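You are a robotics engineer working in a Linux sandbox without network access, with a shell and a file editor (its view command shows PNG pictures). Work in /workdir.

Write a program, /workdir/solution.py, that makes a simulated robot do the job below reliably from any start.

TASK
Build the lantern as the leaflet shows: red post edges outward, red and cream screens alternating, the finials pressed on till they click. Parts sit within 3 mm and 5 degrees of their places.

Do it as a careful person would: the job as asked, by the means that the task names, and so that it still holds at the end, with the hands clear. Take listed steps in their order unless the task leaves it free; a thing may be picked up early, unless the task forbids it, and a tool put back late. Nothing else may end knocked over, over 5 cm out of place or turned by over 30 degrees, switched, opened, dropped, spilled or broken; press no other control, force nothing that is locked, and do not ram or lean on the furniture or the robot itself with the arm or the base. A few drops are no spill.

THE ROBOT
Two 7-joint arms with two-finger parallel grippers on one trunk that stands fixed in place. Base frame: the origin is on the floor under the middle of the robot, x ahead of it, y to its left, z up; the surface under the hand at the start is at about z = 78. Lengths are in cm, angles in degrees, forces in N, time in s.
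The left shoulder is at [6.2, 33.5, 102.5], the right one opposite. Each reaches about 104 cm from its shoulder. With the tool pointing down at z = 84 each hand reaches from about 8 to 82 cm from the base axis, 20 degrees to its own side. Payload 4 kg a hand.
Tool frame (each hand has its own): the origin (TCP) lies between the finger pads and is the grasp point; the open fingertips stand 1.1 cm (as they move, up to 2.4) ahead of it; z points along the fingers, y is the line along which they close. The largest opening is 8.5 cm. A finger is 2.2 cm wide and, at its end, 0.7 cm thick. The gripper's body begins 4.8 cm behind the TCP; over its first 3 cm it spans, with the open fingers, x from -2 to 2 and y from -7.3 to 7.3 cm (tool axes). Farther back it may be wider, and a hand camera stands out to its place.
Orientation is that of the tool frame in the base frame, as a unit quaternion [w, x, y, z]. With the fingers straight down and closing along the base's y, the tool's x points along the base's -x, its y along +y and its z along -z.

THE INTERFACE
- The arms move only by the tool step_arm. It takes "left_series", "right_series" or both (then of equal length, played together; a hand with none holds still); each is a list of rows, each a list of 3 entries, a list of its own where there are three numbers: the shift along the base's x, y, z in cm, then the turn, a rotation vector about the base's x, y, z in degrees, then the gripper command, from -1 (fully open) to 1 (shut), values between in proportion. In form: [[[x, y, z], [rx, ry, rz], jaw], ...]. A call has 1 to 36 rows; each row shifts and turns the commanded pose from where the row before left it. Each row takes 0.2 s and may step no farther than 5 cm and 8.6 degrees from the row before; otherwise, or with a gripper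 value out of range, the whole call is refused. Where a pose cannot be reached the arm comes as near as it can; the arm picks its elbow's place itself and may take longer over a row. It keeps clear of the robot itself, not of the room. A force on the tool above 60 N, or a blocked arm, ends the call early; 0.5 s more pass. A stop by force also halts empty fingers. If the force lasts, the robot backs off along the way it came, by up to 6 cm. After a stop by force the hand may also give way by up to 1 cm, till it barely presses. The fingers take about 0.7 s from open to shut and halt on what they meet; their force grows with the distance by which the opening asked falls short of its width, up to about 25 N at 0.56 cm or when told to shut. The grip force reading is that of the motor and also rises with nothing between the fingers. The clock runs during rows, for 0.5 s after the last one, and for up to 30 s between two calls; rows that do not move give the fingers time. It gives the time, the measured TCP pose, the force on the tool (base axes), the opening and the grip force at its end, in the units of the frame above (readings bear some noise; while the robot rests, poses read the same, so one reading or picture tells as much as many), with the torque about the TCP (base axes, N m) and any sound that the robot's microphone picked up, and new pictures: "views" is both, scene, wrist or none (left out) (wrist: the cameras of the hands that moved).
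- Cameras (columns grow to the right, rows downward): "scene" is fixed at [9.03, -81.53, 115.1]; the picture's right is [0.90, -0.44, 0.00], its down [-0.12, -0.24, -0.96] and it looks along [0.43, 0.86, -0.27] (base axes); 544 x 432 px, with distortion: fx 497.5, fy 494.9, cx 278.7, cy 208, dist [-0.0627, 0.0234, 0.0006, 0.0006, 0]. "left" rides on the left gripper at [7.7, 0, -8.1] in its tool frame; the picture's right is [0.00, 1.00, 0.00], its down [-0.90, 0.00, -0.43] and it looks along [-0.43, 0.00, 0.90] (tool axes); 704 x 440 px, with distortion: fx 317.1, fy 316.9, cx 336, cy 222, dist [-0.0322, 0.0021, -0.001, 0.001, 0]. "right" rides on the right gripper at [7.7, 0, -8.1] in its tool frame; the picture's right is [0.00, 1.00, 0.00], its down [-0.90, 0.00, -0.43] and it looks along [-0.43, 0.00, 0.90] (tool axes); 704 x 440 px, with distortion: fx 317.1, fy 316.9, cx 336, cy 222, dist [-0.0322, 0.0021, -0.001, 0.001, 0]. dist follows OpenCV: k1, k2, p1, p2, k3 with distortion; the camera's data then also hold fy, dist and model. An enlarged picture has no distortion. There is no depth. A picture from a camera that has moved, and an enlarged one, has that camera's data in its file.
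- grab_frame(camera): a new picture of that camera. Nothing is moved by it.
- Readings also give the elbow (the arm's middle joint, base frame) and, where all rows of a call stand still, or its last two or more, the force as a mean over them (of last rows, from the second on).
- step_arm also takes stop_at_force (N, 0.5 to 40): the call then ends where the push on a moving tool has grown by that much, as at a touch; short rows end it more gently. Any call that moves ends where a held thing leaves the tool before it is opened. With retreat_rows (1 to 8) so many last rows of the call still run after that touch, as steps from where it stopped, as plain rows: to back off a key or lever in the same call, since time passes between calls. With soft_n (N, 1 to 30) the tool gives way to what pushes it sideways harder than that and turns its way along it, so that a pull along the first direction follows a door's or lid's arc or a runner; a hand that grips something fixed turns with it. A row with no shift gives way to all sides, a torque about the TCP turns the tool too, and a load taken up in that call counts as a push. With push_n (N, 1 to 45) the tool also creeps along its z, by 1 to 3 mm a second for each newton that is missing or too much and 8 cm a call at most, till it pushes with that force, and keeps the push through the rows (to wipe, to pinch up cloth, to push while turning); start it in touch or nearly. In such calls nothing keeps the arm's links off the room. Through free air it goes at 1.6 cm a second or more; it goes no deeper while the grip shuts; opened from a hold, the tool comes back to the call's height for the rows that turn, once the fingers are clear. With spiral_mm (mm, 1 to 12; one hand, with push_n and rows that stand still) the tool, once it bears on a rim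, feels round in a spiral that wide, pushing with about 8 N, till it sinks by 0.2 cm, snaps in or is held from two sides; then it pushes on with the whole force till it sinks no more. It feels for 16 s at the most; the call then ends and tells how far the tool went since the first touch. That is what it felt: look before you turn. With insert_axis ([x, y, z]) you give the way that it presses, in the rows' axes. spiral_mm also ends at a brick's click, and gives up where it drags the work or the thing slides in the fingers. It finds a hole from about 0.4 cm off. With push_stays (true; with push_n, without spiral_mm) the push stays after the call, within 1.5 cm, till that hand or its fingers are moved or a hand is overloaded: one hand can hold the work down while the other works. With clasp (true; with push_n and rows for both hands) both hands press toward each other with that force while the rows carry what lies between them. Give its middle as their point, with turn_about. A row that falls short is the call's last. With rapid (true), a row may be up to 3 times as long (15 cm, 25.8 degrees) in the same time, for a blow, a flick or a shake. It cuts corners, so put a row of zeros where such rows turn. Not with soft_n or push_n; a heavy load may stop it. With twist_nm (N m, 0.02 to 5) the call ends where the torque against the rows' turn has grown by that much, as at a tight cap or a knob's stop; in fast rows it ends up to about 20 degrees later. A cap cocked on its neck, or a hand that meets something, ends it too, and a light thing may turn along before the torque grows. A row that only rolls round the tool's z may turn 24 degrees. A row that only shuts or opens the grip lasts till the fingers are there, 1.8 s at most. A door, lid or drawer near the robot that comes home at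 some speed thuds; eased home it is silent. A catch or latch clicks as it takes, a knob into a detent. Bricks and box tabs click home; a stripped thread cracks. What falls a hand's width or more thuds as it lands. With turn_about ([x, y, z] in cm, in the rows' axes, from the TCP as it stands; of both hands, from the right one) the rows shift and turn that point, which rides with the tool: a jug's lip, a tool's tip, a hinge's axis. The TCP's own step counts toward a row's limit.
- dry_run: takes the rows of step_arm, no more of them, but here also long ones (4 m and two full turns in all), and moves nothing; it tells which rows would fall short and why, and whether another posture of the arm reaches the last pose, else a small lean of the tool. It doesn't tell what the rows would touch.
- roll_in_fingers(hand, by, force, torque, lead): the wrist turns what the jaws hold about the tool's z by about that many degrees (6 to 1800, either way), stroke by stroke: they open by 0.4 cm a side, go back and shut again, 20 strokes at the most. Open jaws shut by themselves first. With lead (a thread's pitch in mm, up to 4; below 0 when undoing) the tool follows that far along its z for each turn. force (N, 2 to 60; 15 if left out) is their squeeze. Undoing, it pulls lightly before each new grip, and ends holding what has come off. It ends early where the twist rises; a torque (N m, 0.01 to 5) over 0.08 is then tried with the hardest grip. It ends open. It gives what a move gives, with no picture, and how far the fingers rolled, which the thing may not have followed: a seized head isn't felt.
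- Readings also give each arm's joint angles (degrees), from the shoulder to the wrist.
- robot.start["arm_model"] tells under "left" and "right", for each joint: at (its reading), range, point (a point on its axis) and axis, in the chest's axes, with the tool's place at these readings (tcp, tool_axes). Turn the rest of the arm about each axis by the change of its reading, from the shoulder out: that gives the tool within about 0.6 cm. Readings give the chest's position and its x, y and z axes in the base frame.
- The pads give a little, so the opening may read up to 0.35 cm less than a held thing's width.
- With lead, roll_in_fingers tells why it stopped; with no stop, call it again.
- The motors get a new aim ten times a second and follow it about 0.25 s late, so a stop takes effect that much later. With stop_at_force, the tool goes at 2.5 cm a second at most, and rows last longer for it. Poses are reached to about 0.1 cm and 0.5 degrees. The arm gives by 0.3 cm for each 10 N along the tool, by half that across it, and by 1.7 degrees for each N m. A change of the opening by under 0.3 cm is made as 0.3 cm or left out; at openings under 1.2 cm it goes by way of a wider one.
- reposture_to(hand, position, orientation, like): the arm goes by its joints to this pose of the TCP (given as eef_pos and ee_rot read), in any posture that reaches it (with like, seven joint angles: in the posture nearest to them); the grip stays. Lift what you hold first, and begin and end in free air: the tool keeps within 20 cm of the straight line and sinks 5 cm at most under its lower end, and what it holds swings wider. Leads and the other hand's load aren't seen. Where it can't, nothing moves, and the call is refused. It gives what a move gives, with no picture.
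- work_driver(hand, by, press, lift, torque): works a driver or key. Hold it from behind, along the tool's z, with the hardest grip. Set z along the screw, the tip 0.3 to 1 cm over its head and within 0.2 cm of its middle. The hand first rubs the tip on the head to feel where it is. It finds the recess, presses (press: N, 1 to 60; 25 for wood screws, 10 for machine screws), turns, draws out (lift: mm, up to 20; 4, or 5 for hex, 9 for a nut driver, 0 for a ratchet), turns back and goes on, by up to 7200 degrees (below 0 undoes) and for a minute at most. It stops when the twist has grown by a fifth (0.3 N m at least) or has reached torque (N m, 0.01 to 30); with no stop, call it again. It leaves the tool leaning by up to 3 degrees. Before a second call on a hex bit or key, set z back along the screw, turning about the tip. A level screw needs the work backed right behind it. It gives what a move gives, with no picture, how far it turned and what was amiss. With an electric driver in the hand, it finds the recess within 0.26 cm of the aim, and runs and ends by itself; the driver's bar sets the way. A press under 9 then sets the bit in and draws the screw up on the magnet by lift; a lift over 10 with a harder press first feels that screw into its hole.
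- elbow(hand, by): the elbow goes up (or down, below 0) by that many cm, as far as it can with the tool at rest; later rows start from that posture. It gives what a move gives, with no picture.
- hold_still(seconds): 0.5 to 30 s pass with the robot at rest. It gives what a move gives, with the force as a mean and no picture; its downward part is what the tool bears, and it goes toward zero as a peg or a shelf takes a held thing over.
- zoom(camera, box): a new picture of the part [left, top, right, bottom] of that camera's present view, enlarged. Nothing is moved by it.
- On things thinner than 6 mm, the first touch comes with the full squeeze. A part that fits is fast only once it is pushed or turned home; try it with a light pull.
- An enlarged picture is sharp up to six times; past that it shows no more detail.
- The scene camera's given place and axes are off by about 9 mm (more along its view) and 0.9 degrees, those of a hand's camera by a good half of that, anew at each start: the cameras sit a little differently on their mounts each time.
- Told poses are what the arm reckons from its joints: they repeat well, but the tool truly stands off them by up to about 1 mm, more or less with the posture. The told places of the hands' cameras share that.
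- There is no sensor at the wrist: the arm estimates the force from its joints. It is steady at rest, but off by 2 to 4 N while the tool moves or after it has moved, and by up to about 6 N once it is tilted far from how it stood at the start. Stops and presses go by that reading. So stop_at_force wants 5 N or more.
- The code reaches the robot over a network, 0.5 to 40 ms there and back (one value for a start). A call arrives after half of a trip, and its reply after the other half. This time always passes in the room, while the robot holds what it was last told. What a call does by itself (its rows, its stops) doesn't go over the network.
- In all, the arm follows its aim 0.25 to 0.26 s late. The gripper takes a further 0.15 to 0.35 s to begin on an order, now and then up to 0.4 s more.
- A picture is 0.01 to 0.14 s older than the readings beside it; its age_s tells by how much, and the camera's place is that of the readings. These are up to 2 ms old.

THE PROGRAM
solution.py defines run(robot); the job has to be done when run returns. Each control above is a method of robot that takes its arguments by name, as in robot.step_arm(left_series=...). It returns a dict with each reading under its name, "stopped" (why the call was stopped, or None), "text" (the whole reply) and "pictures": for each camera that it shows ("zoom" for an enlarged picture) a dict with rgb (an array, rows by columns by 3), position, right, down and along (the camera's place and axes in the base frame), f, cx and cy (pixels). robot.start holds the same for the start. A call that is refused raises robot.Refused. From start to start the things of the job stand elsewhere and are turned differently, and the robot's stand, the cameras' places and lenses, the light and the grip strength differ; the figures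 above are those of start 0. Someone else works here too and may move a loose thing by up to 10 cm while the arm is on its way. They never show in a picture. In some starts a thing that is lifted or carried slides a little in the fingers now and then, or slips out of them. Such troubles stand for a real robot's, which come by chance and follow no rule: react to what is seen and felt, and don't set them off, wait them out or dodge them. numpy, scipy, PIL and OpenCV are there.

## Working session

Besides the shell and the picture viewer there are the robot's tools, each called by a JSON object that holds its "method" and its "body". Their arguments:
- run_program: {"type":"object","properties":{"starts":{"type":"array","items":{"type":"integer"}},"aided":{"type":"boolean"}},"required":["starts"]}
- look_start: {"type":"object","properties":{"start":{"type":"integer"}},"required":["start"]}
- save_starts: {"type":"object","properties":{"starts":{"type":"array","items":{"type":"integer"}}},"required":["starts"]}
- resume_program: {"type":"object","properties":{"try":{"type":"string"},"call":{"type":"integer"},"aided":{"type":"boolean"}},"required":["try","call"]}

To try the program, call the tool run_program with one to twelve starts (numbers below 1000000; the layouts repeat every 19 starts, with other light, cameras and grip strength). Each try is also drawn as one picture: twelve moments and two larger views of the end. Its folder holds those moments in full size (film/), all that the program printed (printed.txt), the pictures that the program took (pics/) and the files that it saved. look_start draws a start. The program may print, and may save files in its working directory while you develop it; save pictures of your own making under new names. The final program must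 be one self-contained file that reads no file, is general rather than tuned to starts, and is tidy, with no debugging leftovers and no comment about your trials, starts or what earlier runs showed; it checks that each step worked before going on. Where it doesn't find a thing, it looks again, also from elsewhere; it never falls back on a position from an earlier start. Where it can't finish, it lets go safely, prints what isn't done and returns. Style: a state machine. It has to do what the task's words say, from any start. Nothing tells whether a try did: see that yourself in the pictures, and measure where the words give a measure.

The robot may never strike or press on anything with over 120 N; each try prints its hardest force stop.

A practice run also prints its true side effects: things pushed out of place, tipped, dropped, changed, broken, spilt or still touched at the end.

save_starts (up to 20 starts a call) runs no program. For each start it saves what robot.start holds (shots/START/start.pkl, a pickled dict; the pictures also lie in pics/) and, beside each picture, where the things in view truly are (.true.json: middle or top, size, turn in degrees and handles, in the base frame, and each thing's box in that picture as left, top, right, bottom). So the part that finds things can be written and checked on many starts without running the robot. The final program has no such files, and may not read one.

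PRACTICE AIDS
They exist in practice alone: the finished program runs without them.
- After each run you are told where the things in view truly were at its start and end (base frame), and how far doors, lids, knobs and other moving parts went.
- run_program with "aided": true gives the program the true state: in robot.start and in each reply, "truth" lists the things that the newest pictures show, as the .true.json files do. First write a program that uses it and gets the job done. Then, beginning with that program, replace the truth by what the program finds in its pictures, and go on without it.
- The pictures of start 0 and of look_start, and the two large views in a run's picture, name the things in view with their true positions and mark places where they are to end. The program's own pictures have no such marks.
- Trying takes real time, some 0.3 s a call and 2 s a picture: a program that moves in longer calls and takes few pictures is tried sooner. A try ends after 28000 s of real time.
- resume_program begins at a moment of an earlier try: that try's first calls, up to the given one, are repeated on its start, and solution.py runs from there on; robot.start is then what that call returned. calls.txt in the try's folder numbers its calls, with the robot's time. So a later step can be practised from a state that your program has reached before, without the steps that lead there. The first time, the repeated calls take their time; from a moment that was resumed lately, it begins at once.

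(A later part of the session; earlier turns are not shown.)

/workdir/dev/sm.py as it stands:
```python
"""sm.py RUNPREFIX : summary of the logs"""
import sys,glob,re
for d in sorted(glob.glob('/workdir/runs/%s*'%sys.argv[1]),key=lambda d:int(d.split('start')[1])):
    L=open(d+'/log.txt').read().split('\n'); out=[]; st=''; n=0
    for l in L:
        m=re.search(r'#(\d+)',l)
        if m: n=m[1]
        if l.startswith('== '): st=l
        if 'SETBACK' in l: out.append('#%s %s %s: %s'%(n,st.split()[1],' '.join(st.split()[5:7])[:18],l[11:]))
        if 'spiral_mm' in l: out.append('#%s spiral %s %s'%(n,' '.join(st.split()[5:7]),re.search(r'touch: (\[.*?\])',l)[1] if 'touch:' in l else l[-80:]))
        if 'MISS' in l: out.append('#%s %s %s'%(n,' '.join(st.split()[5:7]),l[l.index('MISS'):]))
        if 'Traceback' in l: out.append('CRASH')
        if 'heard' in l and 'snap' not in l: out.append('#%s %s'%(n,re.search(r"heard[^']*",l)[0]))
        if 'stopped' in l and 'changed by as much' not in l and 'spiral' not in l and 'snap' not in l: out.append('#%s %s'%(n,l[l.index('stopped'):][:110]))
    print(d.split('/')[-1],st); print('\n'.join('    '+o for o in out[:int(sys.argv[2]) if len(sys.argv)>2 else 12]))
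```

{"method": "run_program", "body": {"starts": [12,17,21,22,23,25,26,27,28,29], "aided": true}}

```text
start 12: the program ran to its end; ended at 913 s after 600 calls; force stops 0; side effects: none; picture: runs/021_start12/film.png
truly, at the start (base frame, cm): lantern base middle [43.0, -1.4, 79.3], turned -91.0 degrees; battery candle middle [32.0, 22.4, 82.8], turned -45.0 degrees; top ring middle [39.4, -25.2, 80.5], turned -90.0 degrees; lantern post middle [48.0, 32.1, 86.7], turned -90.0 degrees; lantern screen middle [51.9, -30.4, 84.7], turned -90.0 degrees; lantern post middle [48.0, 25.1, 86.7], turned -90.0 degrees; lantern screen middle [51.8, -20.0, 84.7], turned -90.0 degrees; lantern post middle [48.0, 18.1, 86.7], turned -90.0 degrees; lantern screen middle [56.3, -19.9, 84.7], turned -90.0 degrees; lantern post middle [55.0, 32.1, 86.7], turned -90.0 degrees; lantern screen middle [56.4, -30.3, 84.7], turned -90.0 degrees; lantern post middle [55.0, 25.1, 86.7], turned -90.0 degrees; lantern screen middle [60.9, -30.3, 84.7], turned -90.0 degrees; lantern post middle [55.0, 18.1, 86.7], turned -90.0 degrees; lantern screen middle [60.8, -19.9, 84.7], turned -90.0 degrees; brass finial middle [34.5, 32.3, 79.7], turned 169.0 degrees
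truly, at the end (base frame, cm): lantern base middle [43.0, -1.4, 79.3], turned -91.0 degrees; battery candle middle [42.9, -1.4, 83.2], turned -46.0 degrees; top ring middle [43.1, -1.4, 93.2], turned -91.0 degrees; lantern post middle [49.9, 2.5, 87.0], turned 29.0 degrees; lantern screen middle [46.6, 4.6, 86.6], turned -31.0 degrees; lantern post middle [42.9, -9.2, 87.0], turned -91.0 degrees; lantern screen middle [50.0, -1.5, 86.6], turned -91.0 degrees; lantern post middle [49.8, -5.4, 87.1], turned -31.0 degrees; lantern screen middle [46.5, -7.4, 86.6], turned -151.0 degrees; lantern post middle [36.3, 2.7, 87.1], turned 148.0 degrees; lantern screen middle [39.7, 4.7, 86.6], turned -151.0 degrees; lantern post middle [43.2, 6.5, 87.0], turned 89.0 degrees; lantern screen middle [36.1, -1.2, 86.6], turned -91.0 degrees; lantern post middle [36.2, -5.2, 87.0], turned -151.0 degrees; lantern screen middle [39.5, -7.3, 86.6], turned -31.0 degrees; brass finial middle [36.0, -5.3, 95.0], turned 162.0 degrees
take: the finial lies otherwise than it seemed
the lantern is built

start 17: the program ran to its end; ended at 903 s after 598 calls; force stops 0; side effects: none; picture: runs/021_start17/film.png
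truly, at the start (base frame, cm): lantern base middle [46.8, -6.9, 79.3], turned 93.0 degrees; battery candle middle [37.7, 3.0, 80.0], turned -178.0 degrees; top ring middle [38.9, -32.8, 80.5], turned -89.0 degrees; lantern post middle [48.0, 27.1, 86.7], turned -90.0 degrees; lantern screen middle [51.5, -37.7, 84.7], turned -89.0 degrees; lantern post middle [48.0, 20.1, 86.7], turned -90.0 degrees; lantern screen middle [51.3, -27.3, 84.7], turned -89.0 degrees; lantern post middle [48.0, 13.1, 86.7], turned -90.0 degrees; lantern screen middle [55.8, -27.3, 84.7], turned -89.0 degrees; lantern post middle [55.0, 27.1, 86.7], turned -90.0 degrees; lantern screen middle [56.0, -37.7, 84.7], turned -89.0 degrees; lantern post middle [55.0, 20.1, 86.7], turned -90.0 degrees; lantern screen middle [60.5, -37.6, 84.7], turned -89.0 degrees; lantern post middle [55.0, 13.1, 86.7], turned -90.0 degrees; lantern screen middle [60.3, -27.2, 84.7], turned -89.0 degrees; brass finial middle [36.0, 30.0, 79.7], turned -69.0 degrees
truly, at the end (base frame, cm): lantern base middle [46.8, -6.9, 79.3], turned 93.0 degrees; battery candle middle [46.9, -6.8, 83.2], turned -168.0 degrees; top ring middle [46.8, -6.9, 93.2], turned -87.0 degrees; lantern post middle [40.2, -11.2, 87.0], turned -146.0 degrees; lantern post middle [47.2, -14.7, 87.1], turned -86.0 degrees; lantern screen middle [49.9, -0.7, 86.6], turned -27.0 degrees; lantern post middle [53.8, -10.4, 87.0], turned -26.0 degrees; lantern screen middle [43.0, -1.1, 86.6], turned -147.0 degrees; lantern post middle [39.7, -3.4, 87.0], turned 153.0 degrees; lantern screen middle [50.6, -12.6, 86.6], turned -147.0 degrees; lantern post middle [46.3, 1.0, 87.1], turned 93.0 degrees; lantern screen middle [43.6,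 -13.0, 86.6], turned -26.0 degrees; lantern post middle [53.3, -2.6, 87.0], turned 34.0 degrees; lantern screen middle [39.8, -7.3, 86.6], turned -87.0 degrees; brass finial middle [40.1, -11.3, 95.0], turned 152.0 degrees; brass finial middle [53.9, -10.5, 95.0], turned -166.0 degrees
the lantern is built

start 21: the program ran to its end; ended at 654 s after 432 calls; force stops 0; side effects: none; picture: runs/021_start21/film.png
truly, at the start (base frame, cm): lantern base middle [41.6, -2.2, 79.3], turned 87.0 degrees; battery candle middle [42.4, 17.0, 82.8], turned -156.0 degrees; top ring middle [39.3, -26.0, 80.5], turned -92.0 degrees; lantern post middle [48.0, 32.1, 86.7], turned -90.0 degrees; lantern screen middle [51.7, -31.5, 84.7], turned -92.0 degrees; lantern post middle [48.0, 25.1, 86.7], turned -90.0 degrees; lantern screen middle [52.0, -21.1, 84.7], turned -92.0 degrees; lantern post middle [48.0, 18.1, 86.7], turned -90.0 degrees; lantern screen middle [56.5, -21.2, 84.7], turned -92.0 degrees; lantern post middle [55.0, 32.1, 86.7], turned -90.0 degrees; lantern screen middle [56.2, -31.6, 84.7], turned -92.0 degrees; lantern post middle [55.0, 25.1, 86.7], turned -90.0 degrees; lantern screen middle [60.7, -31.7, 84.7], turned -92.0 degrees; lantern post middle [55.0, 18.1, 86.7], turned -90.0 degrees; lantern screen middle [61.0, -21.3, 84.7], turned -92.0 degrees; brass finial middle [34.0, 33.5, 80.0], turned -90.0 degrees
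truly, at the end (base frame, cm): lantern base middle [41.6, -2.2, 79.3], turned 87.0 degrees; top ring middle [39.3, -26.0, 80.5], turned -92.0 degrees; lantern post middle [48.7, 1.3, 87.0], turned 27.0 degrees; lantern screen middle [45.4, 3.6, 86.6], turned -34.0 degrees; lantern post middle [41.2, -10.1, 87.0], turned -93.0 degrees; lantern screen middle [39.4, -2.6, 85.2], turned -95.0 degrees; lantern post middle [48.2, -6.5, 87.0], turned -33.0 degrees; lantern screen middle [44.8, -8.4, 86.6], turned -153.0 degrees; lantern post middle [35.1, 2.1, 87.0], turned 146.0 degrees; lantern screen middle [48.6, -2.6, 86.6], turned -93.0 degrees; lantern post middle [42.1, 5.6, 87.0], turned 87.0 degrees; lantern screen middle [34.7, -1.8, 86.6], turned -93.0 degrees; lantern post middle [34.6, -5.8, 87.0], turned -153.0 degrees; lantern screen middle [38.6, 4.0, 86.6], turned -153.0 degrees; brass finial middle [34.0, 33.5, 80.0], turned -90.0 degrees; brass finial middle [41.0, 26.0, 79.7], turned 3.0 degrees
insert: the part slipped out of the fingers
choose: the right arm finds no way there
choose: the right arm finds no way there
choose: no cream screen is to be seen
choose: the right arm finds no way there
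choose: the right arm finds no way there
choose: the right arm finds no way there
choose: the right arm finds no way there
not done: cream screen not in place, ring not in place, finial not in place, finial not in place, finial not in place, finial not in place, finial not in place, finial not in place

start 22: the program ran to its end; ended at 1102 s after 765 calls; force stops 0; side effects: none; picture: runs/021_start22/film.png
truly, at the start (base frame, cm): lantern base middle [51.7, -0.9, 79.3], turned -95.0 degrees; battery candle middle [41.9, 21.9, 82.8], turned 146.0 degrees; top ring middle [40.1, -29.2, 80.5], turned -88.0 degrees; lantern post middle [48.0, 32.1, 86.7], turned -90.0 degrees; lantern screen middle [52.8, -33.9, 84.7], turned -88.0 degrees; lantern post middle [48.0, 25.1, 86.7], turned -90.0 degrees; lantern screen middle [52.4, -23.5, 84.7], turned -88.0 degrees; lantern post middle [48.0, 18.1, 86.7], turned -90.0 degrees; lantern screen middle [56.9, -23.3, 84.7], turned -88.0 degrees; lantern post middle [55.0, 32.1, 86.7], turned -90.0 degrees; lantern screen middle [57.3, -33.7, 84.7], turned -88.0 degrees; lantern post middle [55.0, 25.1, 86.7], turned -90.0 degrees; lantern screen middle [61.8, -33.6, 84.7], turned -88.0 degrees; lantern post middle [55.0, 18.1, 86.7], turned -90.0 degrees; lantern screen middle [61.4, -23.2, 84.7], turned -88.0 degrees; brass finial middle [33.8, 31.6, 79.7], turned -128.0 degrees
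truly, at the end (base frame, cm): lantern base middle [50.6, -1.8, 79.3], turned -94.0 degrees; battery candle middle [50.7, -1.7, 83.2], turned -125.0 degrees; top ring middle [50.6, -1.8, 93.2], turned -95.0 degrees; lantern post middle [57.7, 1.6, 87.0], turned 26.0 degrees; lantern screen middle [54.5, 3.9, 86.6], turned -34.0 degrees; lantern post middle [50.0, -9.7, 87.1], turned -94.0 degrees; lantern post middle [57.0, -6.2, 87.0], turned -35.0 degrees; lantern screen middle [53.5, -8.0, 86.6], turned -154.0 degrees; lantern post middle [44.1, 2.6, 87.0], turned 145.0 degrees; lantern screen middle [47.6, 4.5, 86.6], turned -154.0 degrees; lantern post middle [51.2, 6.0, 87.1], turned 86.0 degrees; lantern screen middle [43.6, -1.3, 86.6], turned -95.0 degrees; lantern post middle [43.5, -5.2, 87.0], turned -154.0 degrees; lantern screen middle [46.7, -7.5, 86.6], turned -34.0 degrees; brass finial middle [57.8, 1.6, 95.0], turned 117.0 degrees; brass finial middle [51.2, 6.2, 95.0], turned -48.0 degrees
insert: the finial does not go in
insert: the finial does not go in
insert: the finial does not go in
insert: the finial does not go in
insert: the finial does not go in
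insert: the finial does not go in
the lantern is built

start 23: the program ran to its end; ended at 387 s after 462 calls; force stops 0; side effects: none; picture: runs/021_start23/film.png
truly, at the start (base frame, cm): lantern base middle [47.3, -2.3, 79.3], turned 7.0 degrees; battery candle middle [41.2, 8.5, 80.6], turned 175.0 degrees; top ring middle [40.2, -25.5, 80.5], turned -94.0 degrees; lantern post middle [48.0, 32.1, 86.7], turned -90.0 degrees; lantern screen middle [52.3, -31.4, 84.7], turned -94.0 degrees; lantern post middle [48.0, 25.1, 86.7], turned -90.0 degrees; lantern screen middle [53.0, -21.1, 84.7], turned -94.0 degrees; lantern post middle [48.0, 18.1, 86.7], turned -90.0 degrees; lantern screen middle [57.5, -21.3, 84.7], turned -94.0 degrees; lantern post middle [55.0, 32.1, 86.7], turned -90.0 degrees; lantern screen middle [56.8, -31.7, 84.7], turned -94.0 degrees; lantern post middle [55.0, 25.1, 86.7], turned -90.0 degrees; lantern screen middle [61.3, -32.0, 84.7], turned -94.0 degrees; lantern post middle [55.0, 18.1, 86.7], turned -90.0 degrees; lantern screen middle [62.0, -21.6, 84.7], turned -94.0 degrees; brass finial middle [34.4, 35.7, 79.7], turned 109.0 degrees
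truly, at the end (base frame, cm): lantern base middle [47.3, -2.3, 79.3], turned 7.0 degrees; battery candle middle [45.7, -3.6, 82.8], turned 83.0 degrees; top ring middle [40.2, -25.5, 80.5], turned -94.0 degrees; lantern post middle [48.0, 32.1, 86.7], turned -90.0 degrees; lantern screen middle [52.3, -31.4, 84.7], turned -94.0 degrees; lantern post middle [48.0, 25.1, 86.7], turned -90.0 degrees; lantern screen middle [53.0, -21.1, 84.7], turned -94.0 degrees; lantern post middle [48.0, 18.1, 86.7], turned -90.0 degrees; lantern screen middle [57.5, -21.3, 84.7], turned -94.0 degrees; lantern post middle [55.0, 32.1, 86.7], turned -90.0 degrees; lantern screen middle [56.8, -31.7, 84.7], turned -94.0 degrees; lantern post middle [55.0, 25.1, 86.7], turned -90.0 degrees; lantern screen middle [61.3, -32.0, 84.7], turned -94.0 degrees; lantern post middle [55.0, 18.1, 86.7], turned -90.0 degrees; lantern screen middle [62.0, -21.6, 84.7], turned -94.0 degrees; brass finial middle [34.4, 35.7, 79.7], turned 109.0 degrees
check: the candle is not in its place
choose: no candle is to be seen
choose: no candle is to be seen
choose: no candle is to be seen
choose: no candle is to be seen
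choose: no candle is to be seen
choose: no candle is to be seen
not done: candle not in place, post not in place, post not in place, post not in place, post not in place, post not in place, post not in place, red screen not in place, red screen not in place, red screen not in place, cream screen not in place, cream screen not in place, cream screen not in place, ring not in place, finial not in place, finial not in place, finial not in place, finial not in place, finial not in place, finial not in place

start 25: the program ran to its end; ended at 847 s after 582 calls; force stops 0; side effects: none; picture: runs/021_start25/film.png
truly, at the start (base frame, cm): lantern base middle [50.1, -6.9, 79.3], turned -89.0 degrees; battery candle middle [28.9, 5.6, 82.0], turned -28.0 degrees; top ring middle [34.4, -34.2, 80.5], turned -92.0 degrees; lantern post middle [43.0, 27.1, 86.7], turned -90.0 degrees; lantern screen middle [46.7, -39.7, 84.7], turned -92.0 degrees; lantern post middle [43.0, 20.1, 86.7], turned -90.0 degrees; lantern screen middle [47.0, -29.3, 84.7], turned -92.0 degrees; lantern post middle [43.0, 13.1, 86.7], turned -90.0 degrees; lantern screen middle [51.5, -29.5, 84.7], turned -92.0 degrees; lantern post middle [50.0, 27.1, 86.7], turned -90.0 degrees; lantern screen middle [51.2, -39.9, 84.7], turned -92.0 degrees; lantern post middle [50.0, 20.1, 86.7], turned -90.0 degrees; lantern screen middle [55.7, -40.0, 84.7], turned -92.0 degrees; lantern post middle [50.0, 13.1, 86.7], turned -90.0 degrees; lantern screen middle [56.0, -29.6, 84.7], turned -92.0 degrees; brass finial middle [38.7, 27.1, 79.7], turned 40.0 degrees
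truly, at the end (base frame, cm): lantern base middle [49.2, -6.0, 79.3], turned -90.0 degrees; battery candle middle [49.2, -5.9, 83.2], turned -119.0 degrees; top ring middle [34.4, -34.2, 80.5], turned -92.0 degrees; lantern post middle [42.4, -9.9, 87.0], turned -150.0 degrees; lantern screen middle [46.7, -39.7, 84.7], turned -92.0 degrees; lantern post middle [49.2, -13.9, 87.0], turned -90.0 degrees; lantern screen middle [47.0, -29.3, 84.7], turned -92.0 degrees; lantern post middle [56.0, -10.0, 87.0], turned -30.0 degrees; lantern screen middle [51.5, -29.5, 84.7], turned -92.0 degrees; lantern post middle [42.4, -2.1, 87.0], turned 150.0 degrees; lantern screen middle [51.2, -39.9, 84.7], turned -92.0 degrees; lantern post middle [49.2, 1.9, 87.0], turned 91.0 degrees; lantern screen middle [61.6, -4.2, 79.9], turned -59.0 degrees; lantern post middle [56.0, -2.1, 87.0], turned 30.0 degrees; lantern screen middle [56.0, -29.6, 84.7], turned -92.0 degrees; brass finial middle [38.7, 27.1, 79.7], turned 40.0 degrees
take: the screen is not where it was
insert: the red screen does not go in
carry: the part slipped out of the fingers
choose: no red screen is to be seen
choose: no red screen is to be seen
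choose: no red screen is to be seen
choose: no red screen is to be seen
not done: red screen not in place, red screen not in place, red screen not in place, cream screen not in place, cream screen not in place, cream screen not in place, ring not in place, finial not in place, finial not in place, finial not in place, finial not in place, finial not in place, finial not in place

start 26: the program ran to its end; ended at 950 s after 626 calls; force stops 0; side effects: none; picture: runs/021_start26/film.png
truly, at the start (base frame, cm): lantern base middle [50.8, -0.3, 79.3], turned 13.0 degrees; battery candle middle [34.6, 10.4, 82.0], turned 37.0 degrees; top ring middle [39.6, -28.1, 80.5], turned -95.0 degrees; lantern post middle [50.6, 33.3, 86.7], turned -92.0 degrees; lantern screen middle [51.7, -34.2, 84.7], turned -95.0 degrees; lantern post middle [50.3, 26.3, 86.7], turned -92.0 degrees; lantern screen middle [52.5, -23.9, 84.7], turned -95.0 degrees; lantern post middle [50.0, 19.3, 86.7], turned -92.0 degrees; lantern screen middle [57.0, -24.2, 84.7], turned -95.0 degrees; lantern post middle [57.6, 33.0, 86.7], turned -92.0 degrees; lantern screen middle [56.2, -34.6, 84.7], turned -95.0 degrees; lantern post middle [57.3, 26.0, 86.7], turned -92.0 degrees; lantern screen middle [60.6, -34.9, 84.7], turned -95.0 degrees; lantern post middle [57.0, 19.0, 86.7], turned -92.0 degrees; lantern screen middle [61.5, -24.6, 84.7], turned -95.0 degrees; brass finial middle [46.1, 31.9, 79.7], turned 11.0 degrees
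truly, at the end (base frame, cm): lantern base middle [50.0, -0.7, 79.3], turned 13.0 degrees; battery candle middle [50.0, -0.6, 83.2], turned -55.0 degrees; top ring middle [50.0, -0.7, 93.2], turned -108.0 degrees; lantern post middle [47.7, -8.2, 87.0], turned -108.0 degrees; lantern screen middle [55.1, 4.1, 86.6], turned -47.0 degrees; lantern post middle [57.7, 1.1, 87.0], turned 12.0 degrees; lantern screen middle [56.7, -2.8, 86.6], turned -107.0 degrees; lantern post middle [55.4, -6.5, 87.1], turned -47.0 degrees; lantern screen middle [51.5, -7.5, 86.6], turned -167.0 degrees; lantern post middle [44.7, 5.1, 87.1], turned 131.0 degrees; lantern screen middle [48.4, 6.1, 86.6], turned -167.0 degrees; lantern post middle [42.3, -2.4, 87.0], turned -167.0 degrees; lantern screen middle [43.4, 1.4, 86.6], turned -107.0 degrees; lantern post middle [52.4, 6.8, 87.0], turned 73.0 degrees; lantern screen middle [44.9, -5.3, 86.6], turned -47.0 degrees; brass finial middle [44.5, 5.2, 95.0], turned -150.0 degrees
the lantern is built

start 27: the program ran to its end; ended at 895 s after 598 calls; force stops 0; side effects: none; picture: runs/021_start27/film.png
truly, at the start (base frame, cm): lantern base middle [55.0, -1.8, 79.3], turned 16.0 degrees; battery candle middle [44.7, 20.0, 82.8], turned -166.0 degrees; top ring middle [44.3, -28.1, 80.5], turned -87.0 degrees; lantern post middle [53.0, 32.1, 86.7], turned -90.0 degrees; lantern screen middle [57.1, -32.7, 84.7], turned -87.0 degrees; lantern post middle [53.0, 25.1, 86.7], turned -90.0 degrees; lantern screen middle [56.6, -22.3, 84.7], turned -87.0 degrees; lantern post middle [53.0, 18.1, 86.7], turned -90.0 degrees; lantern screen middle [61.1, -22.1, 84.7], turned -87.0 degrees;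 lantern post middle [60.0, 32.1, 86.7], turned -90.0 degrees; lantern screen middle [61.6, -32.5, 84.7], turned -87.0 degrees; lantern post middle [60.0, 25.1, 86.7], turned -90.0 degrees; lantern screen middle [66.1, -32.3, 84.7], turned -87.0 degrees; lantern post middle [60.0, 18.1, 86.7], turned -90.0 degrees; lantern screen middle [65.6, -21.9, 84.7], turned -87.0 degrees; brass finial middle [39.0, 33.5, 80.0], turned -90.0 degrees
truly, at the end (base frame, cm): lantern base middle [51.3, -2.4, 79.3], turned 14.0 degrees; battery candle middle [51.4, -2.3, 83.2], turned 77.0 degrees; top ring middle [51.3, -2.4, 93.2], turned -106.0 degrees; lantern post middle [49.2, -10.0, 87.0], turned -105.0 degrees; lantern screen middle [56.3, 2.5, 86.6], turned -46.0 degrees; lantern post middle [59.0, -0.4, 87.0], turned 14.0 degrees; lantern screen middle [58.0, -4.3, 86.6], turned -105.0 degrees; lantern post middle [56.9, -8.0, 87.1], turned -45.0 degrees; lantern screen middle [53.0, -9.1, 86.6], turned -166.0 degrees; lantern post middle [45.8, 3.3, 87.1], turned 134.0 degrees; lantern screen middle [49.6, 4.3, 86.6], turned -165.0 degrees; lantern post middle [43.7, -4.3, 87.0], turned -166.0 degrees; lantern post middle [53.5, 5.2, 87.0], turned 74.0 degrees; lantern screen middle [46.3, -7.2, 86.6], turned -46.0 degrees; brass finial middle [59.1, -0.4, 95.0], turned -90.0 degrees; brass finial middle [49.2, -10.1, 95.0], turned 173.0 degrees
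the lantern is built

start 28: the program ran to its end; ended at 822 s after 555 calls; force stops 0; side effects: none; picture: runs/021_start28/film.png
truly, at the start (base frame, cm): lantern base middle [51.1, -2.1, 79.3], turned 14.0 degrees; battery candle middle [41.5, 15.2, 82.8], turned -173.0 degrees; top ring middle [39.3, -26.4, 80.5], turned -92.0 degrees; lantern post middle [48.0, 32.1, 86.7], turned -90.0 degrees; lantern screen middle [51.6, -32.0, 84.7], turned -92.0 degrees; lantern post middle [48.0, 25.1, 86.7], turned -90.0 degrees; lantern screen middle [51.9, -21.6, 84.7], turned -92.0 degrees; lantern post middle [48.0, 18.1, 86.7], turned -90.0 degrees; lantern screen middle [56.4, -21.7, 84.7], turned -92.0 degrees; lantern post middle [55.0, 32.1, 86.7], turned -90.0 degrees; lantern screen middle [56.1, -32.1, 84.7], turned -92.0 degrees; lantern post middle [55.0, 25.1, 86.7], turned -90.0 degrees; lantern screen middle [60.6, -32.3, 84.7], turned -92.0 degrees; lantern post middle [55.0, 18.1, 86.7], turned -90.0 degrees; lantern screen middle [60.9, -21.9, 84.7], turned -92.0 degrees; brass finial middle [31.7, 18.1, 79.7], turned -179.0 degrees
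truly, at the end (base frame, cm): lantern base middle [51.1, -2.1, 79.3], turned 14.0 degrees; battery candle middle [51.1, -2.2, 83.2], turned -174.0 degrees; top ring middle [51.1, -2.1, 93.2], turned -107.0 degrees; lantern post middle [48.9, -9.6, 87.0], turned -106.0 degrees; lantern screen middle [56.1, 2.7, 86.6], turned -47.0 degrees; lantern post middle [58.7, -0.3, 87.0], turned 14.0 degrees; lantern screen middle [57.7, -4.1, 86.6], turned -107.0 degrees; lantern post middle [56.5, -7.8, 87.1], turned -46.0 degrees; lantern screen middle [52.7, -8.9, 86.6], turned -166.0 degrees; lantern post middle [45.7, 3.6, 87.1], turned 134.0 degrees; lantern screen middle [49.5, 4.6, 86.6], turned -166.0 degrees; lantern post middle [43.4, -3.9, 87.0], turned -167.0 degrees; lantern post middle [53.3, 5.4, 87.0], turned 74.0 degrees; lantern screen middle [46.1, -6.9, 86.6], turned -46.0 degrees; brass finial middle [43.3, -4.0, 95.0], turned 74.0 degrees; brass finial middle [56.6, -8.0, 95.0], turned 178.0 degrees
the lantern is built

start 29: the program ran to its end; ended at 968 s after 615 calls; force stops 0; side effects: none; picture: runs/021_start29/film.png
truly, at the start (base frame, cm): lantern base middle [68.2, -6.7, 79.3], turned 108.0 degrees; battery candle middle [52.8, 3.0, 80.0], turned 1.0 degrees; top ring middle [54.0, -32.1, 80.5], turned -93.0 degrees; lantern post middle [63.0, 27.1, 86.7], turned -90.0 degrees; lantern screen middle [66.2, -38.0, 84.7], turned -93.0 degrees; lantern post middle [63.0, 20.1, 86.7], turned -90.0 degrees; lantern screen middle [66.8, -27.6, 84.7], turned -93.0 degrees; lantern post middle [63.0, 13.1, 86.7], turned -90.0 degrees; lantern screen middle [71.3, -27.8, 84.7], turned -93.0 degrees; lantern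 post middle [70.0, 27.1, 86.7], turned -90.0 degrees; lantern screen middle [70.7, -38.2, 84.7], turned -93.0 degrees; lantern post middle [70.0, 20.1, 86.7], turned -90.0 degrees; lantern screen middle [75.2, -38.4, 84.7], turned -93.0 degrees; lantern post middle [70.0, 13.1, 86.7], turned -90.0 degrees; lantern screen middle [75.8, -28.0, 84.7], turned -93.0 degrees; brass finial middle [58.4, 27.9, 79.7], turned 1.0 degrees
truly, at the end (base frame, cm): lantern base middle [50.9, -3.6, 79.3], turned 105.0 degrees; battery candle middle [50.9, -3.6, 83.2], turned -161.0 degrees; top ring middle [50.9, -3.6, 93.2], turned -75.0 degrees; lantern post middle [53.0, -11.2, 87.1], turned -75.0 degrees; lantern screen middle [57.7, -1.8, 86.6], turned -75.0 degrees; lantern post middle [58.5, -5.6, 87.0], turned -15.0 degrees; lantern screen middle [52.6, 3.2, 86.6], turned -15.0 degrees; lantern post middle [56.5, 2.0, 87.0], turned 45.0 degrees; lantern screen middle [46.1, 1.4, 86.6], turned -134.0 degrees; lantern post middle [45.4, -9.1, 87.0], turned -135.0 degrees; lantern screen middle [55.9, -8.5, 86.6], turned -135.0 degrees; lantern post middle [48.9, 4.1, 87.1], turned 106.0 degrees; lantern screen middle [49.2, -10.3, 86.6], turned -15.0 degrees; lantern post middle [43.3, -1.6, 87.0], turned 165.0 degrees; lantern screen middle [44.2, -5.4, 86.6], turned -75.0 degrees; brass finial middle [43.2, -1.5, 95.0], turned -148.0 degrees
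the lantern is built
```

```bash
cd /workdir && python3 dev/sm.py 021 14 | cut -c1-150
```

```text
021_start12 == FINISH #596 t906 real1402  
    #375 TAKE finial@-120 FINIAL: the finial lies otherwise than it seemed
021_start17 == FINISH #594 t897 real1445  

021_start21 == FINISH #428 t647 real971 cream screen@-150 
    #282 stopped in row 8 (right hand): the held thing left the tool; the commanded pose is now the measured one']
    #282 INSERT cream screen@-30: the part slipped out of the fingers
    #372 CHOOSE cream screen@-150: the right arm finds no way there
    #377 CHOOSE cream screen@-150: the right arm finds no way there
    #406 CHOOSE cream screen@-150: no cream screen is to be seen
    #413 CHOOSE cream screen@-150: the right arm finds no way there
    #418 CHOOSE cream screen@-150: the right arm finds no way there
    #423 CHOOSE cream screen@-150: the right arm finds no way there
    #428 CHOOSE cream screen@-150: the right arm finds no way there
021_start22 == FINISH #761 t1095 real1783  
    #144 post@0 MISS 1 sunk 0.00 falls {np.float64(0.22): np.float64(0.02), np.float64(1.72): 0.1}
    #473 finial@60 MISS 1 sunk 0.00 falls {np.float64(0.14): np.float64(0.01)}
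    #481 finial@60 MISS 2 sunk 0.14 falls {np.float64(0.14): np.float64(0.0)}
    #489 finial@60 MISS 3 sunk 0.14 falls {np.float64(0.15): np.float64(0.0)}
    #499 finial@60 MISS 4 sunk 0.15 falls {np.float64(0.14): np.float64(0.0)}
    #507 finial@60 MISS 5 sunk 0.14 falls {np.float64(0.13): np.float64(0.0)}
    #515 finial@60 MISS 6 sunk 0.13 falls {np.float64(0.14): np.float64(0.0)}
    #523 finial@60 MISS 7 sunk 0.14 falls {np.float64(0.14): np.float64(0.0)}
    #532 finial@60 MISS 8 sunk 0.14 falls {np.float64(0.13): np.float64(0.0)}
    #540 finial@60 MISS 9 sunk 0.13 falls {np.float64(0.15): np.float64(0.0)}
    #548 finial@60 MISS 10 sunk 0.15 falls {np.float64(0.15): np.float64(0.0)}
    #556 finial@60 MISS 11 sunk 0.15 falls {np.float64(0.15): np.float64(0.0)}
    #565 finial@60 MISS 12 sunk 0.15 falls {np.float64(0.14): np.float64(0.0)}
    #573 finial@60 MISS 13 sunk 0.14 falls {np.float64(0.15): np.float64(0.0)}
021_start23 == FINISH #458 t382 real720 candle@0 
    #86 CHECK candle@0: the candle is not in its place
    #154 CHOOSE candle@0: no candle is to be seen
    #215 CHOOSE candle@0: no candle is to be seen
    #276 CHOOSE candle@0: no candle is to be seen
    #337 CHOOSE candle@0: no candle is to be seen
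    #398 CHOOSE candle@0: no candle is to be seen
    #458 CHOOSE candle@0: no candle is to be seen
021_start25 == FINISH #578 t842 real1253 red screen@30 
    #259 TAKE red screen@30: the screen is not where it was
    #307 red screen@30 MISS 1 sunk 0.00 falls {np.float64(2.92): 0.1, np.float64(0.92): np.float64(0.09)}
    #316 red screen@30 MISS 2 sunk 2.92 falls {np.float64(2.93): np.float64(0.0), np.float64(0.93): 0.1}
    #326 red screen@30 MISS 3 sunk 2.93 falls {np.float64(2.93): np.float64(0.0), np.float64(0.93): 0.1}
    #335 red screen@30 MISS 4 sunk 2.93 falls {np.float64(3.05): np.float64(0.01)}
    #344 red screen@30 MISS 5 sunk 3.05 falls {np.float64(3.04): np.float64(0.0)}
    #353 red screen@30 MISS 6 sunk 3.04 falls {np.float64(2.98): np.float64(0.01)}
    #362 red screen@30 MISS 7 sunk 2.98 falls {np.float64(3.01): np.float64(0.0), np.float64(1.01): 0.1}
    #371 red screen@30 MISS 8 sunk 3.01 falls {np.float64(2.57): np.float64(0.04)}
    #380 red screen@30 MISS 9 sunk 2.57 falls {np.float64(2.93): np.float64(0.04), np.float64(0.93): 0.1}
    #389 red screen@30 MISS 10 sunk 2.93 falls {np.float64(2.85): np.float64(0.01), np.float64(0.85): 0.1}
    #398 red screen@30 MISS 11 sunk 2.85 falls {np.float64(3.15): np.float64(0.03), np.float64(1.15): 0.1}
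    #407 red screen@30 MISS 12 sunk 3.15 falls {np.float64(3.06): np.float64(0.01), np.float64(1.06): 0.1}
    #416 red screen@30 MISS 13 sunk 3.06 falls {np.float64(2.85): np.float64(0.02), np.float64(0.85): 0.1}
021_start26 == FINISH #622 t944 real1466  
    #102 post@-60 MISS 1 sunk 0.00 falls {np.float64(-0.44): np.float64(0.04), np.float64(1.06): 0.1}
    #331 cream screen@90 MISS 1 sunk 0.00 falls {np.float64(-0.03): np.float64(0.0)}
    #340 cream screen@90 MISS 2 sunk -0.03 falls {np.float64(-0.01): np.float64(0.0)}
    #371 cream screen@-150 MISS 1 sunk 0.00 falls {np.float64(0.01): np.float64(0.0)}
    #380 cream screen@-150 MISS 2 sunk 0.01 falls {np.float64(-0.0): np.float64(0.0)}
021_start27 == FINISH #594 t888 real1405  

021_start28 == FINISH #551 t815 real1236  

021_start29 == FINISH #611 t962 real1526  
    #361 cream screen@-150 MISS 1 sunk 0.00 falls {np.float64(2.32): 0.1}
```

```bash
cd /workdir && cat dev/lg.sh; dev/lg.sh 021_start21 262 284 210; echo; dev/lg.sh 021_start23 64 87 210
```

```text
#!/bin/bash
# lg.sh RUN FROM TO : log lines between calls
awk -v a=$2 -v b=$3 '{ if (match($0,/#[0-9]+/)) n=substr($0,RSTART+1,RLENGTH-1)+0; if (n>=a && n<=b) print }' /workdir/runs/$1/log.txt | grep -v "grab_frame\|zoom$" | sed -e "s/\[\"stopped in row \([0-9]*\).*the force on the tool changed.*/STOP\1/" -e "s/{'stop_at_force': \([0-9.]*\)}/f\1/" -e 's/array//g' -e 's/np\.//g' | cut -c1-${4:-200}
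  #262 t400 step r 25 f6.0 [34.62, -1.76, 102.64] F [-1.6, 2.2, 1.3] o 0.41 
      lower [] h 11.15 foot [-0.01  0.06]
  #263 t407 step r 20 f8.0 [34.64, -1.77, 91.5] F [-1.6, -0.1, 0.4] o 0.41 STOP20
      lower [] h 0.01 foot [0.01 0.05]
      refit_base [0.76] (True, 'BASE [41.66 -2.31 80.7 ] az27 ln0.0 ERR[ 0.06 -0.11  0.05] tyaw87.0 ttilt0')
  #265 t408 step r 1  [34.64, -1.77, 91.5] F [-1.2, 0.2, -0.1] o 2.4 
  #266 t410 step r 4  [34.58, -1.78, 98.54] F [-1.0, 0.2, -0.7] o 2.4 
== CHECK #266 t410 real687 red screen@150 
      is_seated [0.72] ('red screen', True_)
== NEXT #267 t410 real688 red screen@150 
== CHOOSE #267 t410 real688 cream screen@-30 
== TAKE #267 t410 real688 cream screen@-30 SCREEN [ 51.9  -21.09  78.83] az-2 ln0.1 ERR[-0.1   0.01  0.03] tyaw-92.0 ttilt0 tool [ 51.89 -21.09  89.63] fingers [ 0.  0. -1.] cost 0.0 direct True
  #269 t414 step r 16  [51.89, -21.09, 96.65] F [-1.8, -0.3, -0.4] o 2.4 
      confirm [0.9] SCREEN [ 51.89 -21.11  78.82] az-2 ln0.4 ERR[-0.06 -0.02  0.02] tyaw-92.0 ttilt0 moved [-0.01 -0.02 -0.  ]
  #272 t415 step r 5  [51.99, -21.11, 93.61] F [-2.0, 0.7, 0.8] o 2.4 
  #273 t418 step r 8 f8.0 [51.94, -21.15, 89.56] F [-1.7, 1.9, 0.6] o 2.4 
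  #274 t419 step r 1  [51.98, -21.15, 89.58] F [-1.3, 2.0, 0.4] o 0.41 
  #275 t421 step r 6 f25 [51.94, -21.14, 92.67] F [-3.8, -0.6, -2.3] o 0.41 
== CARRY #275 t421 real702 cream screen@-30 
  #277 t425 step r 17  [48.53, -4.0, 109.42] F [-2.7, -0.2, 1.3] o 0.29 
== ALIGN #277 t425 real706 cream screen@-30 
      see_load [0.89] ('SCREEN [48.58 -4.12 95.46] az-3 ln0.1 ERR[-0.02 -0.03  0.06] tyaw-93.0 ttilt0', 'fall 3.20', 'slid', ([-0.14,  0.07,  3.15]), ([-0.04,  0.  ,  0.05]))
      refit_base [0.68] (True, 'BASE [41.66 -2.22 80.7 ] az26 ln0.0 ERR[ 0.06 -0.02  0.05] tyaw87.0 ttilt0')
     TRUE SLIDE 0.00
== INSERT #280 t425 real709 cream screen@-30 
  #281 t427 step r 3  [48.53, -2.48, 112.63] F [-1.5, 1.0, -1.8] o 0.29 
  #282 t430 step r 8 f8.0 [48.49, -2.44, 109.46] F [-1.6, 0.5, 1.0] o 0.0 ['stopped in row 8 (right hand): the held thing left the tool; the commanded pose is now the measured one']
!! SETBACK the part slipped out of the fingers
== RECOVER #282 t430 real714 cream screen@-30 
== NEXT #282 t430 real714 cream screen@-30 
== CHOOSE #282 t430 real714 cream screen@-30 
  #284 t431 step r 5  [48.96, -0.13, 104.52] F [-0.3, 0.5, -0.6] o 0.0 

  #64 t96 step l 1  [41.3, 8.74, 81.04] F [0.7, 0.4, 1.2] o 3.91 
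  #65 t98 step l 6 f25 [41.26, 8.77, 84.08] F [-1.2, 1.6, -0.3] o 3.91 
== CARRY #65 t98 real156 candle@0 
  #67 t102 step l 17  [47.85, -1.55, 89.32] F [0.1, 0.8, 1.3] o 3.91 
== ALIGN #67 t102 real161 candle@0 
      see_load [0.77] ('CANDLE [47.55 -2.47 84.67] az67 ln0.1 ERR[-0.04 -0.47 -0.78] tyaw112.0 ttilt1', 'fall 0.00', 'slid', ([ 0.02, -0.1 ,  0.03]), ([ 0.03, -0.01, -0.01]))
      refit_base [0.46, 0.53] (True, 'BASE [47.54 -2.59 80.7 ] az8 ln0.0 ERR[ 0.24 -0.29  0.05] tyaw7.0 ttilt0')
     TRUE SLIDE 0.00
== INSERT #71 t102 real168 candle@0 
  #72 t103 step l 2  [47.87, -1.68, 89.37] F [0.0, 1.3, 0.6] o 3.91 
  #73 t106 step l 8 f8.0 [47.79, -1.69, 86.15] F [0.5, 0.5, 1.2] o 3.91 
      lower [] h 2.30 foot [-0.06 -0.01]
  #74 t108 step l 12 f6.0 [47.84, -1.73, 84.58] F [0.6, 0.8, 3.3] o 3.91 
      lower [] h 0.73 foot [ 0.   -0.06]
  #75 t110 step l 6 f8.0 [47.83, -1.71, 84.58] F [0.2, 0.8, 2.2] o 3.91 STOP4
      lower [] h 0.73 foot [ 0.   -0.03]
      refit_base [0.43, 0.46] (False, 'BASE [47.54 -2.59 80.7 ] az8 ln0.0 ERR[ 0.24 -0.29  0.05] tyaw7.0 ttilt0')
      refit_base [0.71] (True, 'BASE [47.2  -2.36 80.7 ] az7 ln0.0 ERR[-0.1  -0.06  0.05] tyaw7.0 ttilt0')
      refit_base [0.44, 0.43] (True, 'BASE [47.41 -2.44 80.7 ] az7 ln0.0 ERR[ 0.11 -0.14  0.05] tyaw7.0 ttilt0')
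  #78 t111 step l 1  [47.82, -1.71, 84.58] F [-0.1, 0.4, 1.2] o 5.43 
  #79 t112 step l 4  [49.93, 3.28, 89.08] F [-0.1, -0.5, 0.9] o 5.43 
== CHECK #79 t112 real181 candle@0 
      is_seated [0.25] ('candle', False)
  #82 t115 step l 8  [47.15, -2.7, 101.06] F [0.4, 0.4, 1.6] o 5.43 
      is_seated [0.28] ('candle', False)
  #85 t118 step l 13  [44.8, -1.42, 100.76] F [1.4, 1.2, 1.6] o 5.43 
      is_seated [0.23] ('candle', False)
!! SETBACK the candle is not in its place
== RECOVER #86 t118 real189 candle@0 
== NEXT #86 t118 real189 candle@0 
== CHOOSE #86 t118 real189 candle@0 
```

```bash
cd /workdir && dev/lg.sh 021_start23 0 64 190 | grep -v "step\|CHOOSE" | cut -c1-190 | head -40; echo; dev/lg.sh 021_start25 250 336 190 | grep -v " step "
```

```text
== SURVEY #0 t0 real0  
  #2 t16 repo r 0  [45.38, -29.89, 114.59] F [-1.7, 2.1, 0.3] o 8.51 
      spot_tray [0.8] (True, 'SCREEN_TRAY [ 40.65 -25.68  78.  ] az-4 ln0.0 ')
      spot_base [0.92] (True, 'BASE [47.96 -2.52 80.7 ] az7 ln0.0 ERR[ 0.66 -0.22  0.05] tyaw7.0 ttilt0')
      spot_tray [0.59] (False, False)
      spot_tray [0.65] (True, 'POST_TRAY [53.06 25.13 78.  ] az-0 ln0.0 ')
== CALIBRATE #11 t22 real19  
      spot_tray [0.88] (True, 'SCREEN_TRAY [ 40.18 -25.45  78.  ] az-4 ln0.0 ')
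      spot_tray [0.88] (True, 'SCREEN_TRAY [ 40.18 -25.44  78.  ] az-4 ln0.0 ')
      spot_racked [0.78, 0.85, 0.88, 0.79, 0.87, 0.82] [('red', -4), ('cream', -4), ('cream', -4), ('red', -4), ('red', -4), ('cream', -4)]
      calibrate [0.78, 0.85, 0.88, 0.79, 0.87, 0.82] ('mount', ([-0.07,  0.45,  0.61]), ([-0.09, -0.04, -0.08]), 'wood', ([129.91, 114.8 ,  62.72], dtype=float32))
      refit_base [0.9] (True, 'BASE [47.41 -2.39 80.7 ] az7 ln0.0 ERR[ 0.11 -0.09  0.05] tyaw7.0 ttilt0')
      spot_tray [0.51] (False, 'POST_TRAY [53.06 25.13 78.  ] az-0 ln0.0 ')
      spot_tray [0.57] (False, 'POST_TRAY [53.06 25.13 78.  ] az-0 ln0.0 ')
      spot_racked [0.35, 0.4, 0.33, 0.31, 0.35, 0.38, 0.35, 0.3] []
      calibrate [0.35, 0.4, 0.33, 0.31, 0.35, 0.38, 0.35, 0.3] ('mount', ([ 0.39,  0.01, -0.2 ]), ([-0.47,  0.69,  0.  ]), 'wood', ([143.15, 125.76,  70.79], dtype=float32))
      refit_base [0.29, 0.4] (False, 'BASE [47.41 -2.39 80.7 ] az7 ln0.0 ERR[ 0.11 -0.09  0.05] tyaw7.0 ttilt0')
      identify [0.36, 0.43, 0.51, 0.18] None
      identify [0.23, 0.17, 0.19, 0.43] None
      identify [0.18, 0.16, 0.19, 0.19] None
      identify [0.17, 0.65, 0.76, 0.13] CANDLE [40.79 12.61 79.29] az-86 ln84.1 ERR[-0.16  0.09 -0.89] tyaw175.0 ttilt79
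      identify [0.55, 0.58, 0.46, 0.33] FINIAL [37.83 28.97 79.69] az125 ln89.8 ERR[ 2.72 -5.72 -0.01] tyaw109.0 ttilt90
      identify [0.4, 0.52, 0.35, 0.43] FINIAL [37.05 18.39 79.69] az142 ln89.6 ERR[  1.67 -16.55  -0.  ] tyaw109.0 ttilt90
      identify [0.52, 0.76, 0.4, 0.46] FINIAL [35.21 34.58 79.69] az111 ln89.8 ERR[ 0.37  0.04 -0.01] tyaw109.0 ttilt90
      identify [0.54, 0.87, 0.46, 0.42] FINIAL [31.44 11.56 78.88] az6 ln90.0 ERR[ -1.73 -24.01  -0.81] tyaw109.0 ttilt90
      identify [0.47, 0.62, 0.39, 0.34] FINIAL [44.22 33.05 79.69] az-133 ln89.6 ERR[ 8.98 -3.56 -0.01] tyaw109.0 ttilt90
      identify [0.56, 0.89, 0.48, 0.33] FINIAL [30.36 17.33 78.9 ] az40 ln90.0 ERR[ -3.1  -17.57  -0.8 ] tyaw109.0 ttilt90
== NEXT #57 t80 real143  
== TAKE #57 t80 real143 candle@0 CANDLE [40.79 12.61 79.29] az-86 ln84.1 ERR[-0.16  0.09 -0.89] tyaw175.0 ttilt79 tool [41.06  8.1  80.7 ] fingers [-0.03  0.56 -0.83] cost 0.2 direct True
      confirm [0.68] CANDLE [40.92 13.09 79.2 ] az-85 ln78.5 ERR[ 0.05  0.64 -0.59] tyaw175.0 ttilt79 moved [ 0.13  0.48 -0.09]

      spot_tray [0.74] (True, 'SCREEN_TRAY [34.94 19.89 78.  ] az0 ln0.0 ')
      spot_racked [0.08, 0.12, 0.3, 0.0, 0.09, 0.0] [('cream', -2), ('red', -2), ('cream', -2), ('red', -2), ('cream', -3)]
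      spot_tray [0.78] (True, 'SCREEN_TRAY [29.27 19.99 78.  ] az0 ln0.0 ')
      spot_racked [0.21, 0.19, 0.1, 0.19, 0.18, 0.21] [('cream', -2), ('red', -2), ('cream', -2), ('red', -2), ('cream', -3)]
== TAKE #255 t371 real578 red screen@30 SCREEN [ 46.38 -40.16  78.8 ] az-2 ln0.6 ERR[-0.38 -0.46 -0.  ] tyaw-92.0 ttilt0 tool [ 46.27 -40.16  89.6 ] fingers [ 0.01 -0.   -1.  ] cost 0.0 dire
      confirm [0.4] None
!! SETBACK the screen is not where it was
== RECOVER #259 t377 real585 red screen@30 
== NEXT #259 t377 real585 red screen@30 
== CHOOSE #259 t377 real585 red screen@30 
      spot_tray [0.46] (False, 'SCREEN_TRAY [29.27 19.99 78.  ] az0 ln0.0 ')
      spot_racked [0.0, 0.0, 0.0, 0.0, 0.0, 0.0] [('cream', -2), ('cream', -2), ('red', -2), ('cream', -3)]
      spot_tray [0.77] (True, 'SCREEN_TRAY [34.3  20.91 78.  ] az-1 ln0.0 ')
      spot_racked [0.11, 0.0, 0.19, 0.0, 0.07, 0.0] [('cream', -2), ('cream', -2), ('red', -2), ('cream', -3)]
      spot_tray [0.64] (True, 'SCREEN_TRAY [29.87 20.21 78.  ] az0 ln0.0 ')
      spot_racked [0.1, 0.13, 0.13, 0.08, 0.06, 0.07] [('cream', -2), ('cream', -2), ('red', -2), ('cream', -3)]
      spot_tray [0.57] (False, 'SCREEN_TRAY [29.87 20.21 78.  ] az0 ln0.0 ')
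      spot_racked [0.18, 0.29, 0.14, 0.36, 0.31, 0.34] [('cream', -2), ('cream', -2), ('red', -2), ('cream', -3)]
      spot_tray [0.77] (True, 'SCREEN_TRAY [34.92 20.02 78.  ] az1 ln0.0 ')
      spot_racked [0.23, 0.0, 0.08, 0.0, 0.06, 0.0] [('cream', -2), ('cream', -2), ('red', -2), ('cream', -3)]
      spot_tray [0.67] (True, 'SCREEN_TRAY [35.06 20.13 78.  ] az0 ln0.0 ')
      spot_racked [0.0, 0.24, 0.0, 0.09, 0.13, 0.06] [('cream', -2), ('cream', -2), ('red', -2), ('cream', -3)]
      spot_tray [0.74] (True, 'SCREEN_TRAY [35.03 19.9  78.  ] az0 ln0.0 ')
      spot_racked [0.09, 0.19, 0.3, 0.0, 0.1, 0.0] [('cream', -2), ('cream', -2), ('red', -2), ('cream', -3)]
      spot_tray [0.75] (True, 'SCREEN_TRAY [30.12 20.1  78.  ] az0 ln0.0 ')
      spot_racked [0.2, 0.31, 0.15, 0.12, 0.2, 0.29] [('cream', -2), ('cream', -2), ('red', -2), ('cream', -3)]
== TAKE #287 t413 real632 red screen@30 SCREEN [ 55.39 -40.58  78.8 ] az-2 ln0.1 ERR[-0.3  -0.58 -0.  ] tyaw-92.0 ttilt0 tool [ 55.41 -40.58  89.61] fingers [-0.  0. -1.] cost 0.0 direct Tru
      confirm [0.64] SCREEN [ 55.47 -40.21  78.8 ] az-1 ln0.1 ERR[-0.23 -0.21 -0.  ] tyaw-92.0 ttilt0 moved [ 0.09  0.37 -0.  ]
     INJECT slide 2.96
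== CARRY #297 t430 real650 red screen@30 
== ALIGN #299 t434 real656 red screen@30 
      see_load [0.51] ('SCREEN [56.33 -7.26 98.71] az0 ln0.1 ERR[-0.06 -0.25  2.91] tyaw-90.0 ttilt1', 'fall 0.00', 'slid', ([-0.12,  0.02,  0.  ]), ([ 0.32, -0.  ,  0.25]))
      refit_base [0.36, 0.52] (True, 'BASE [49.42 -5.21 80.7 ] az-31 ln0.0 ERR[0.22 0.79 0.05] tyaw-90.0 ttilt0')
     TRUE SLIDE 2.96
== INSERT #303 t434 real663 red screen@30 
      lower [] h 14.92 foot [0.02 0.01]
      lower [] h 14.92 foot [0.08 0.02]
      withdraw [] MISS 1 sunk 0.00 falls {float64(2.92): 0.1, float64(0.92): float64(0.09)}
== CARRY #307 t443 real677 red screen@30 
== ALIGN #309 t445 real679 red screen@30 
      see_load [0.37] ('SCREEN [56.39 -6.22 95.85] az-1 ln0.5 ERR[-0.06  0.07  0.05] tyaw-91.0 ttilt2', 'fall 2.92', 'slid', ([ 0.21, -0.01,  2.93]), ([ 0.09, -0.  ,  0.  ]))
      refit_base [0.52, 0.52] (True, 'BASE [49.4  -5.14 80.7 ] az-30 ln0.0 ERR[0.2  0.86 0.05] tyaw-90.0 ttilt0')
     TRUE SLIDE 2.96
== INSERT #312 t445 real684 red screen@30 
      lower [] h 14.76 foot [-0.07 -0.02]
      lower [] h 12.01 foot [0.07 0.07]
      withdraw [] MISS 2 sunk 2.92 falls {float64(2.93): float64(0.0), float64(0.93): 0.1}
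== CARRY #316 t458 real702 red screen@30 
== ALIGN #318 t460 real704 red screen@30 
      see_load [0.39] ('SCREEN [56.17 -6.65 98.67] az-1 ln0.1 ERR[-0.14 -0.16 -0.03] tyaw-90.0 ttilt1', 'fall 2.93', 'slid', ([-0.01, -0.09,  2.93]), ([ 0.03, -0.  ,  0.02]))
      refit_base [0.5, 0.51] (False, 'BASE [49.4  -5.14 80.7 ] az-30 ln0.0 ERR[0.2  0.86 0.05] tyaw-90.0 ttilt0')
      refit_base [0.48, 0.7] (True, 'BASE [49.16 -6.   80.7 ] az-30 ln0.0 ERR[-0.04 -0.    0.05] tyaw-90.0 ttilt0')
      refit_base [0.36, 0.5] (True, 'BASE [49.37 -5.16 80.7 ] az-31 ln0.0 ERR[0.17 0.84 0.05] tyaw-90.0 ttilt0')
     TRUE SLIDE 2.96
== INSERT #322 t460 real713 red screen@30 
      lower [] h 14.80 foot [-0.02  0.04]
      lower [] h 12.00 foot [-0.04  0.07]
      withdraw [] MISS 3 sunk 2.93 falls {float64(2.93): float64(0.0), float64(0.93): 0.1}
== CARRY #326 t475 real727 red screen@30 
== ALIGN #328 t477 real729 red screen@30 
      see_load [0.57] ('SCREEN [56.58 -6.66 98.69] az-1 ln0.4 ERR[ 0.16 -0.24 -0.01] tyaw-90.0 ttilt1', 'fall 2.93', 'slid', ([-0.12,  0.16,  2.93]), ([-0.2 ,  0.  ,  0.33]))
      refit_base [0.54, 0.55] (True, 'BASE [49.41 -5.13 80.7 ] az-31 ln0.0 ERR[0.21 0.87 0.05] tyaw-90.0 ttilt0')
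     TRUE SLIDE 2.96
== INSERT #331 t477 real733 red screen@30 
      lower [] h 14.81 foot [ 0.   -0.06]
      lower [] h 14.12 foot [0.02 0.02]
      withdraw [] MISS 4 sunk 2.93 falls {float64(3.05): float64(0.01)}
== CARRY #335 t487 real742 red screen@30 
```

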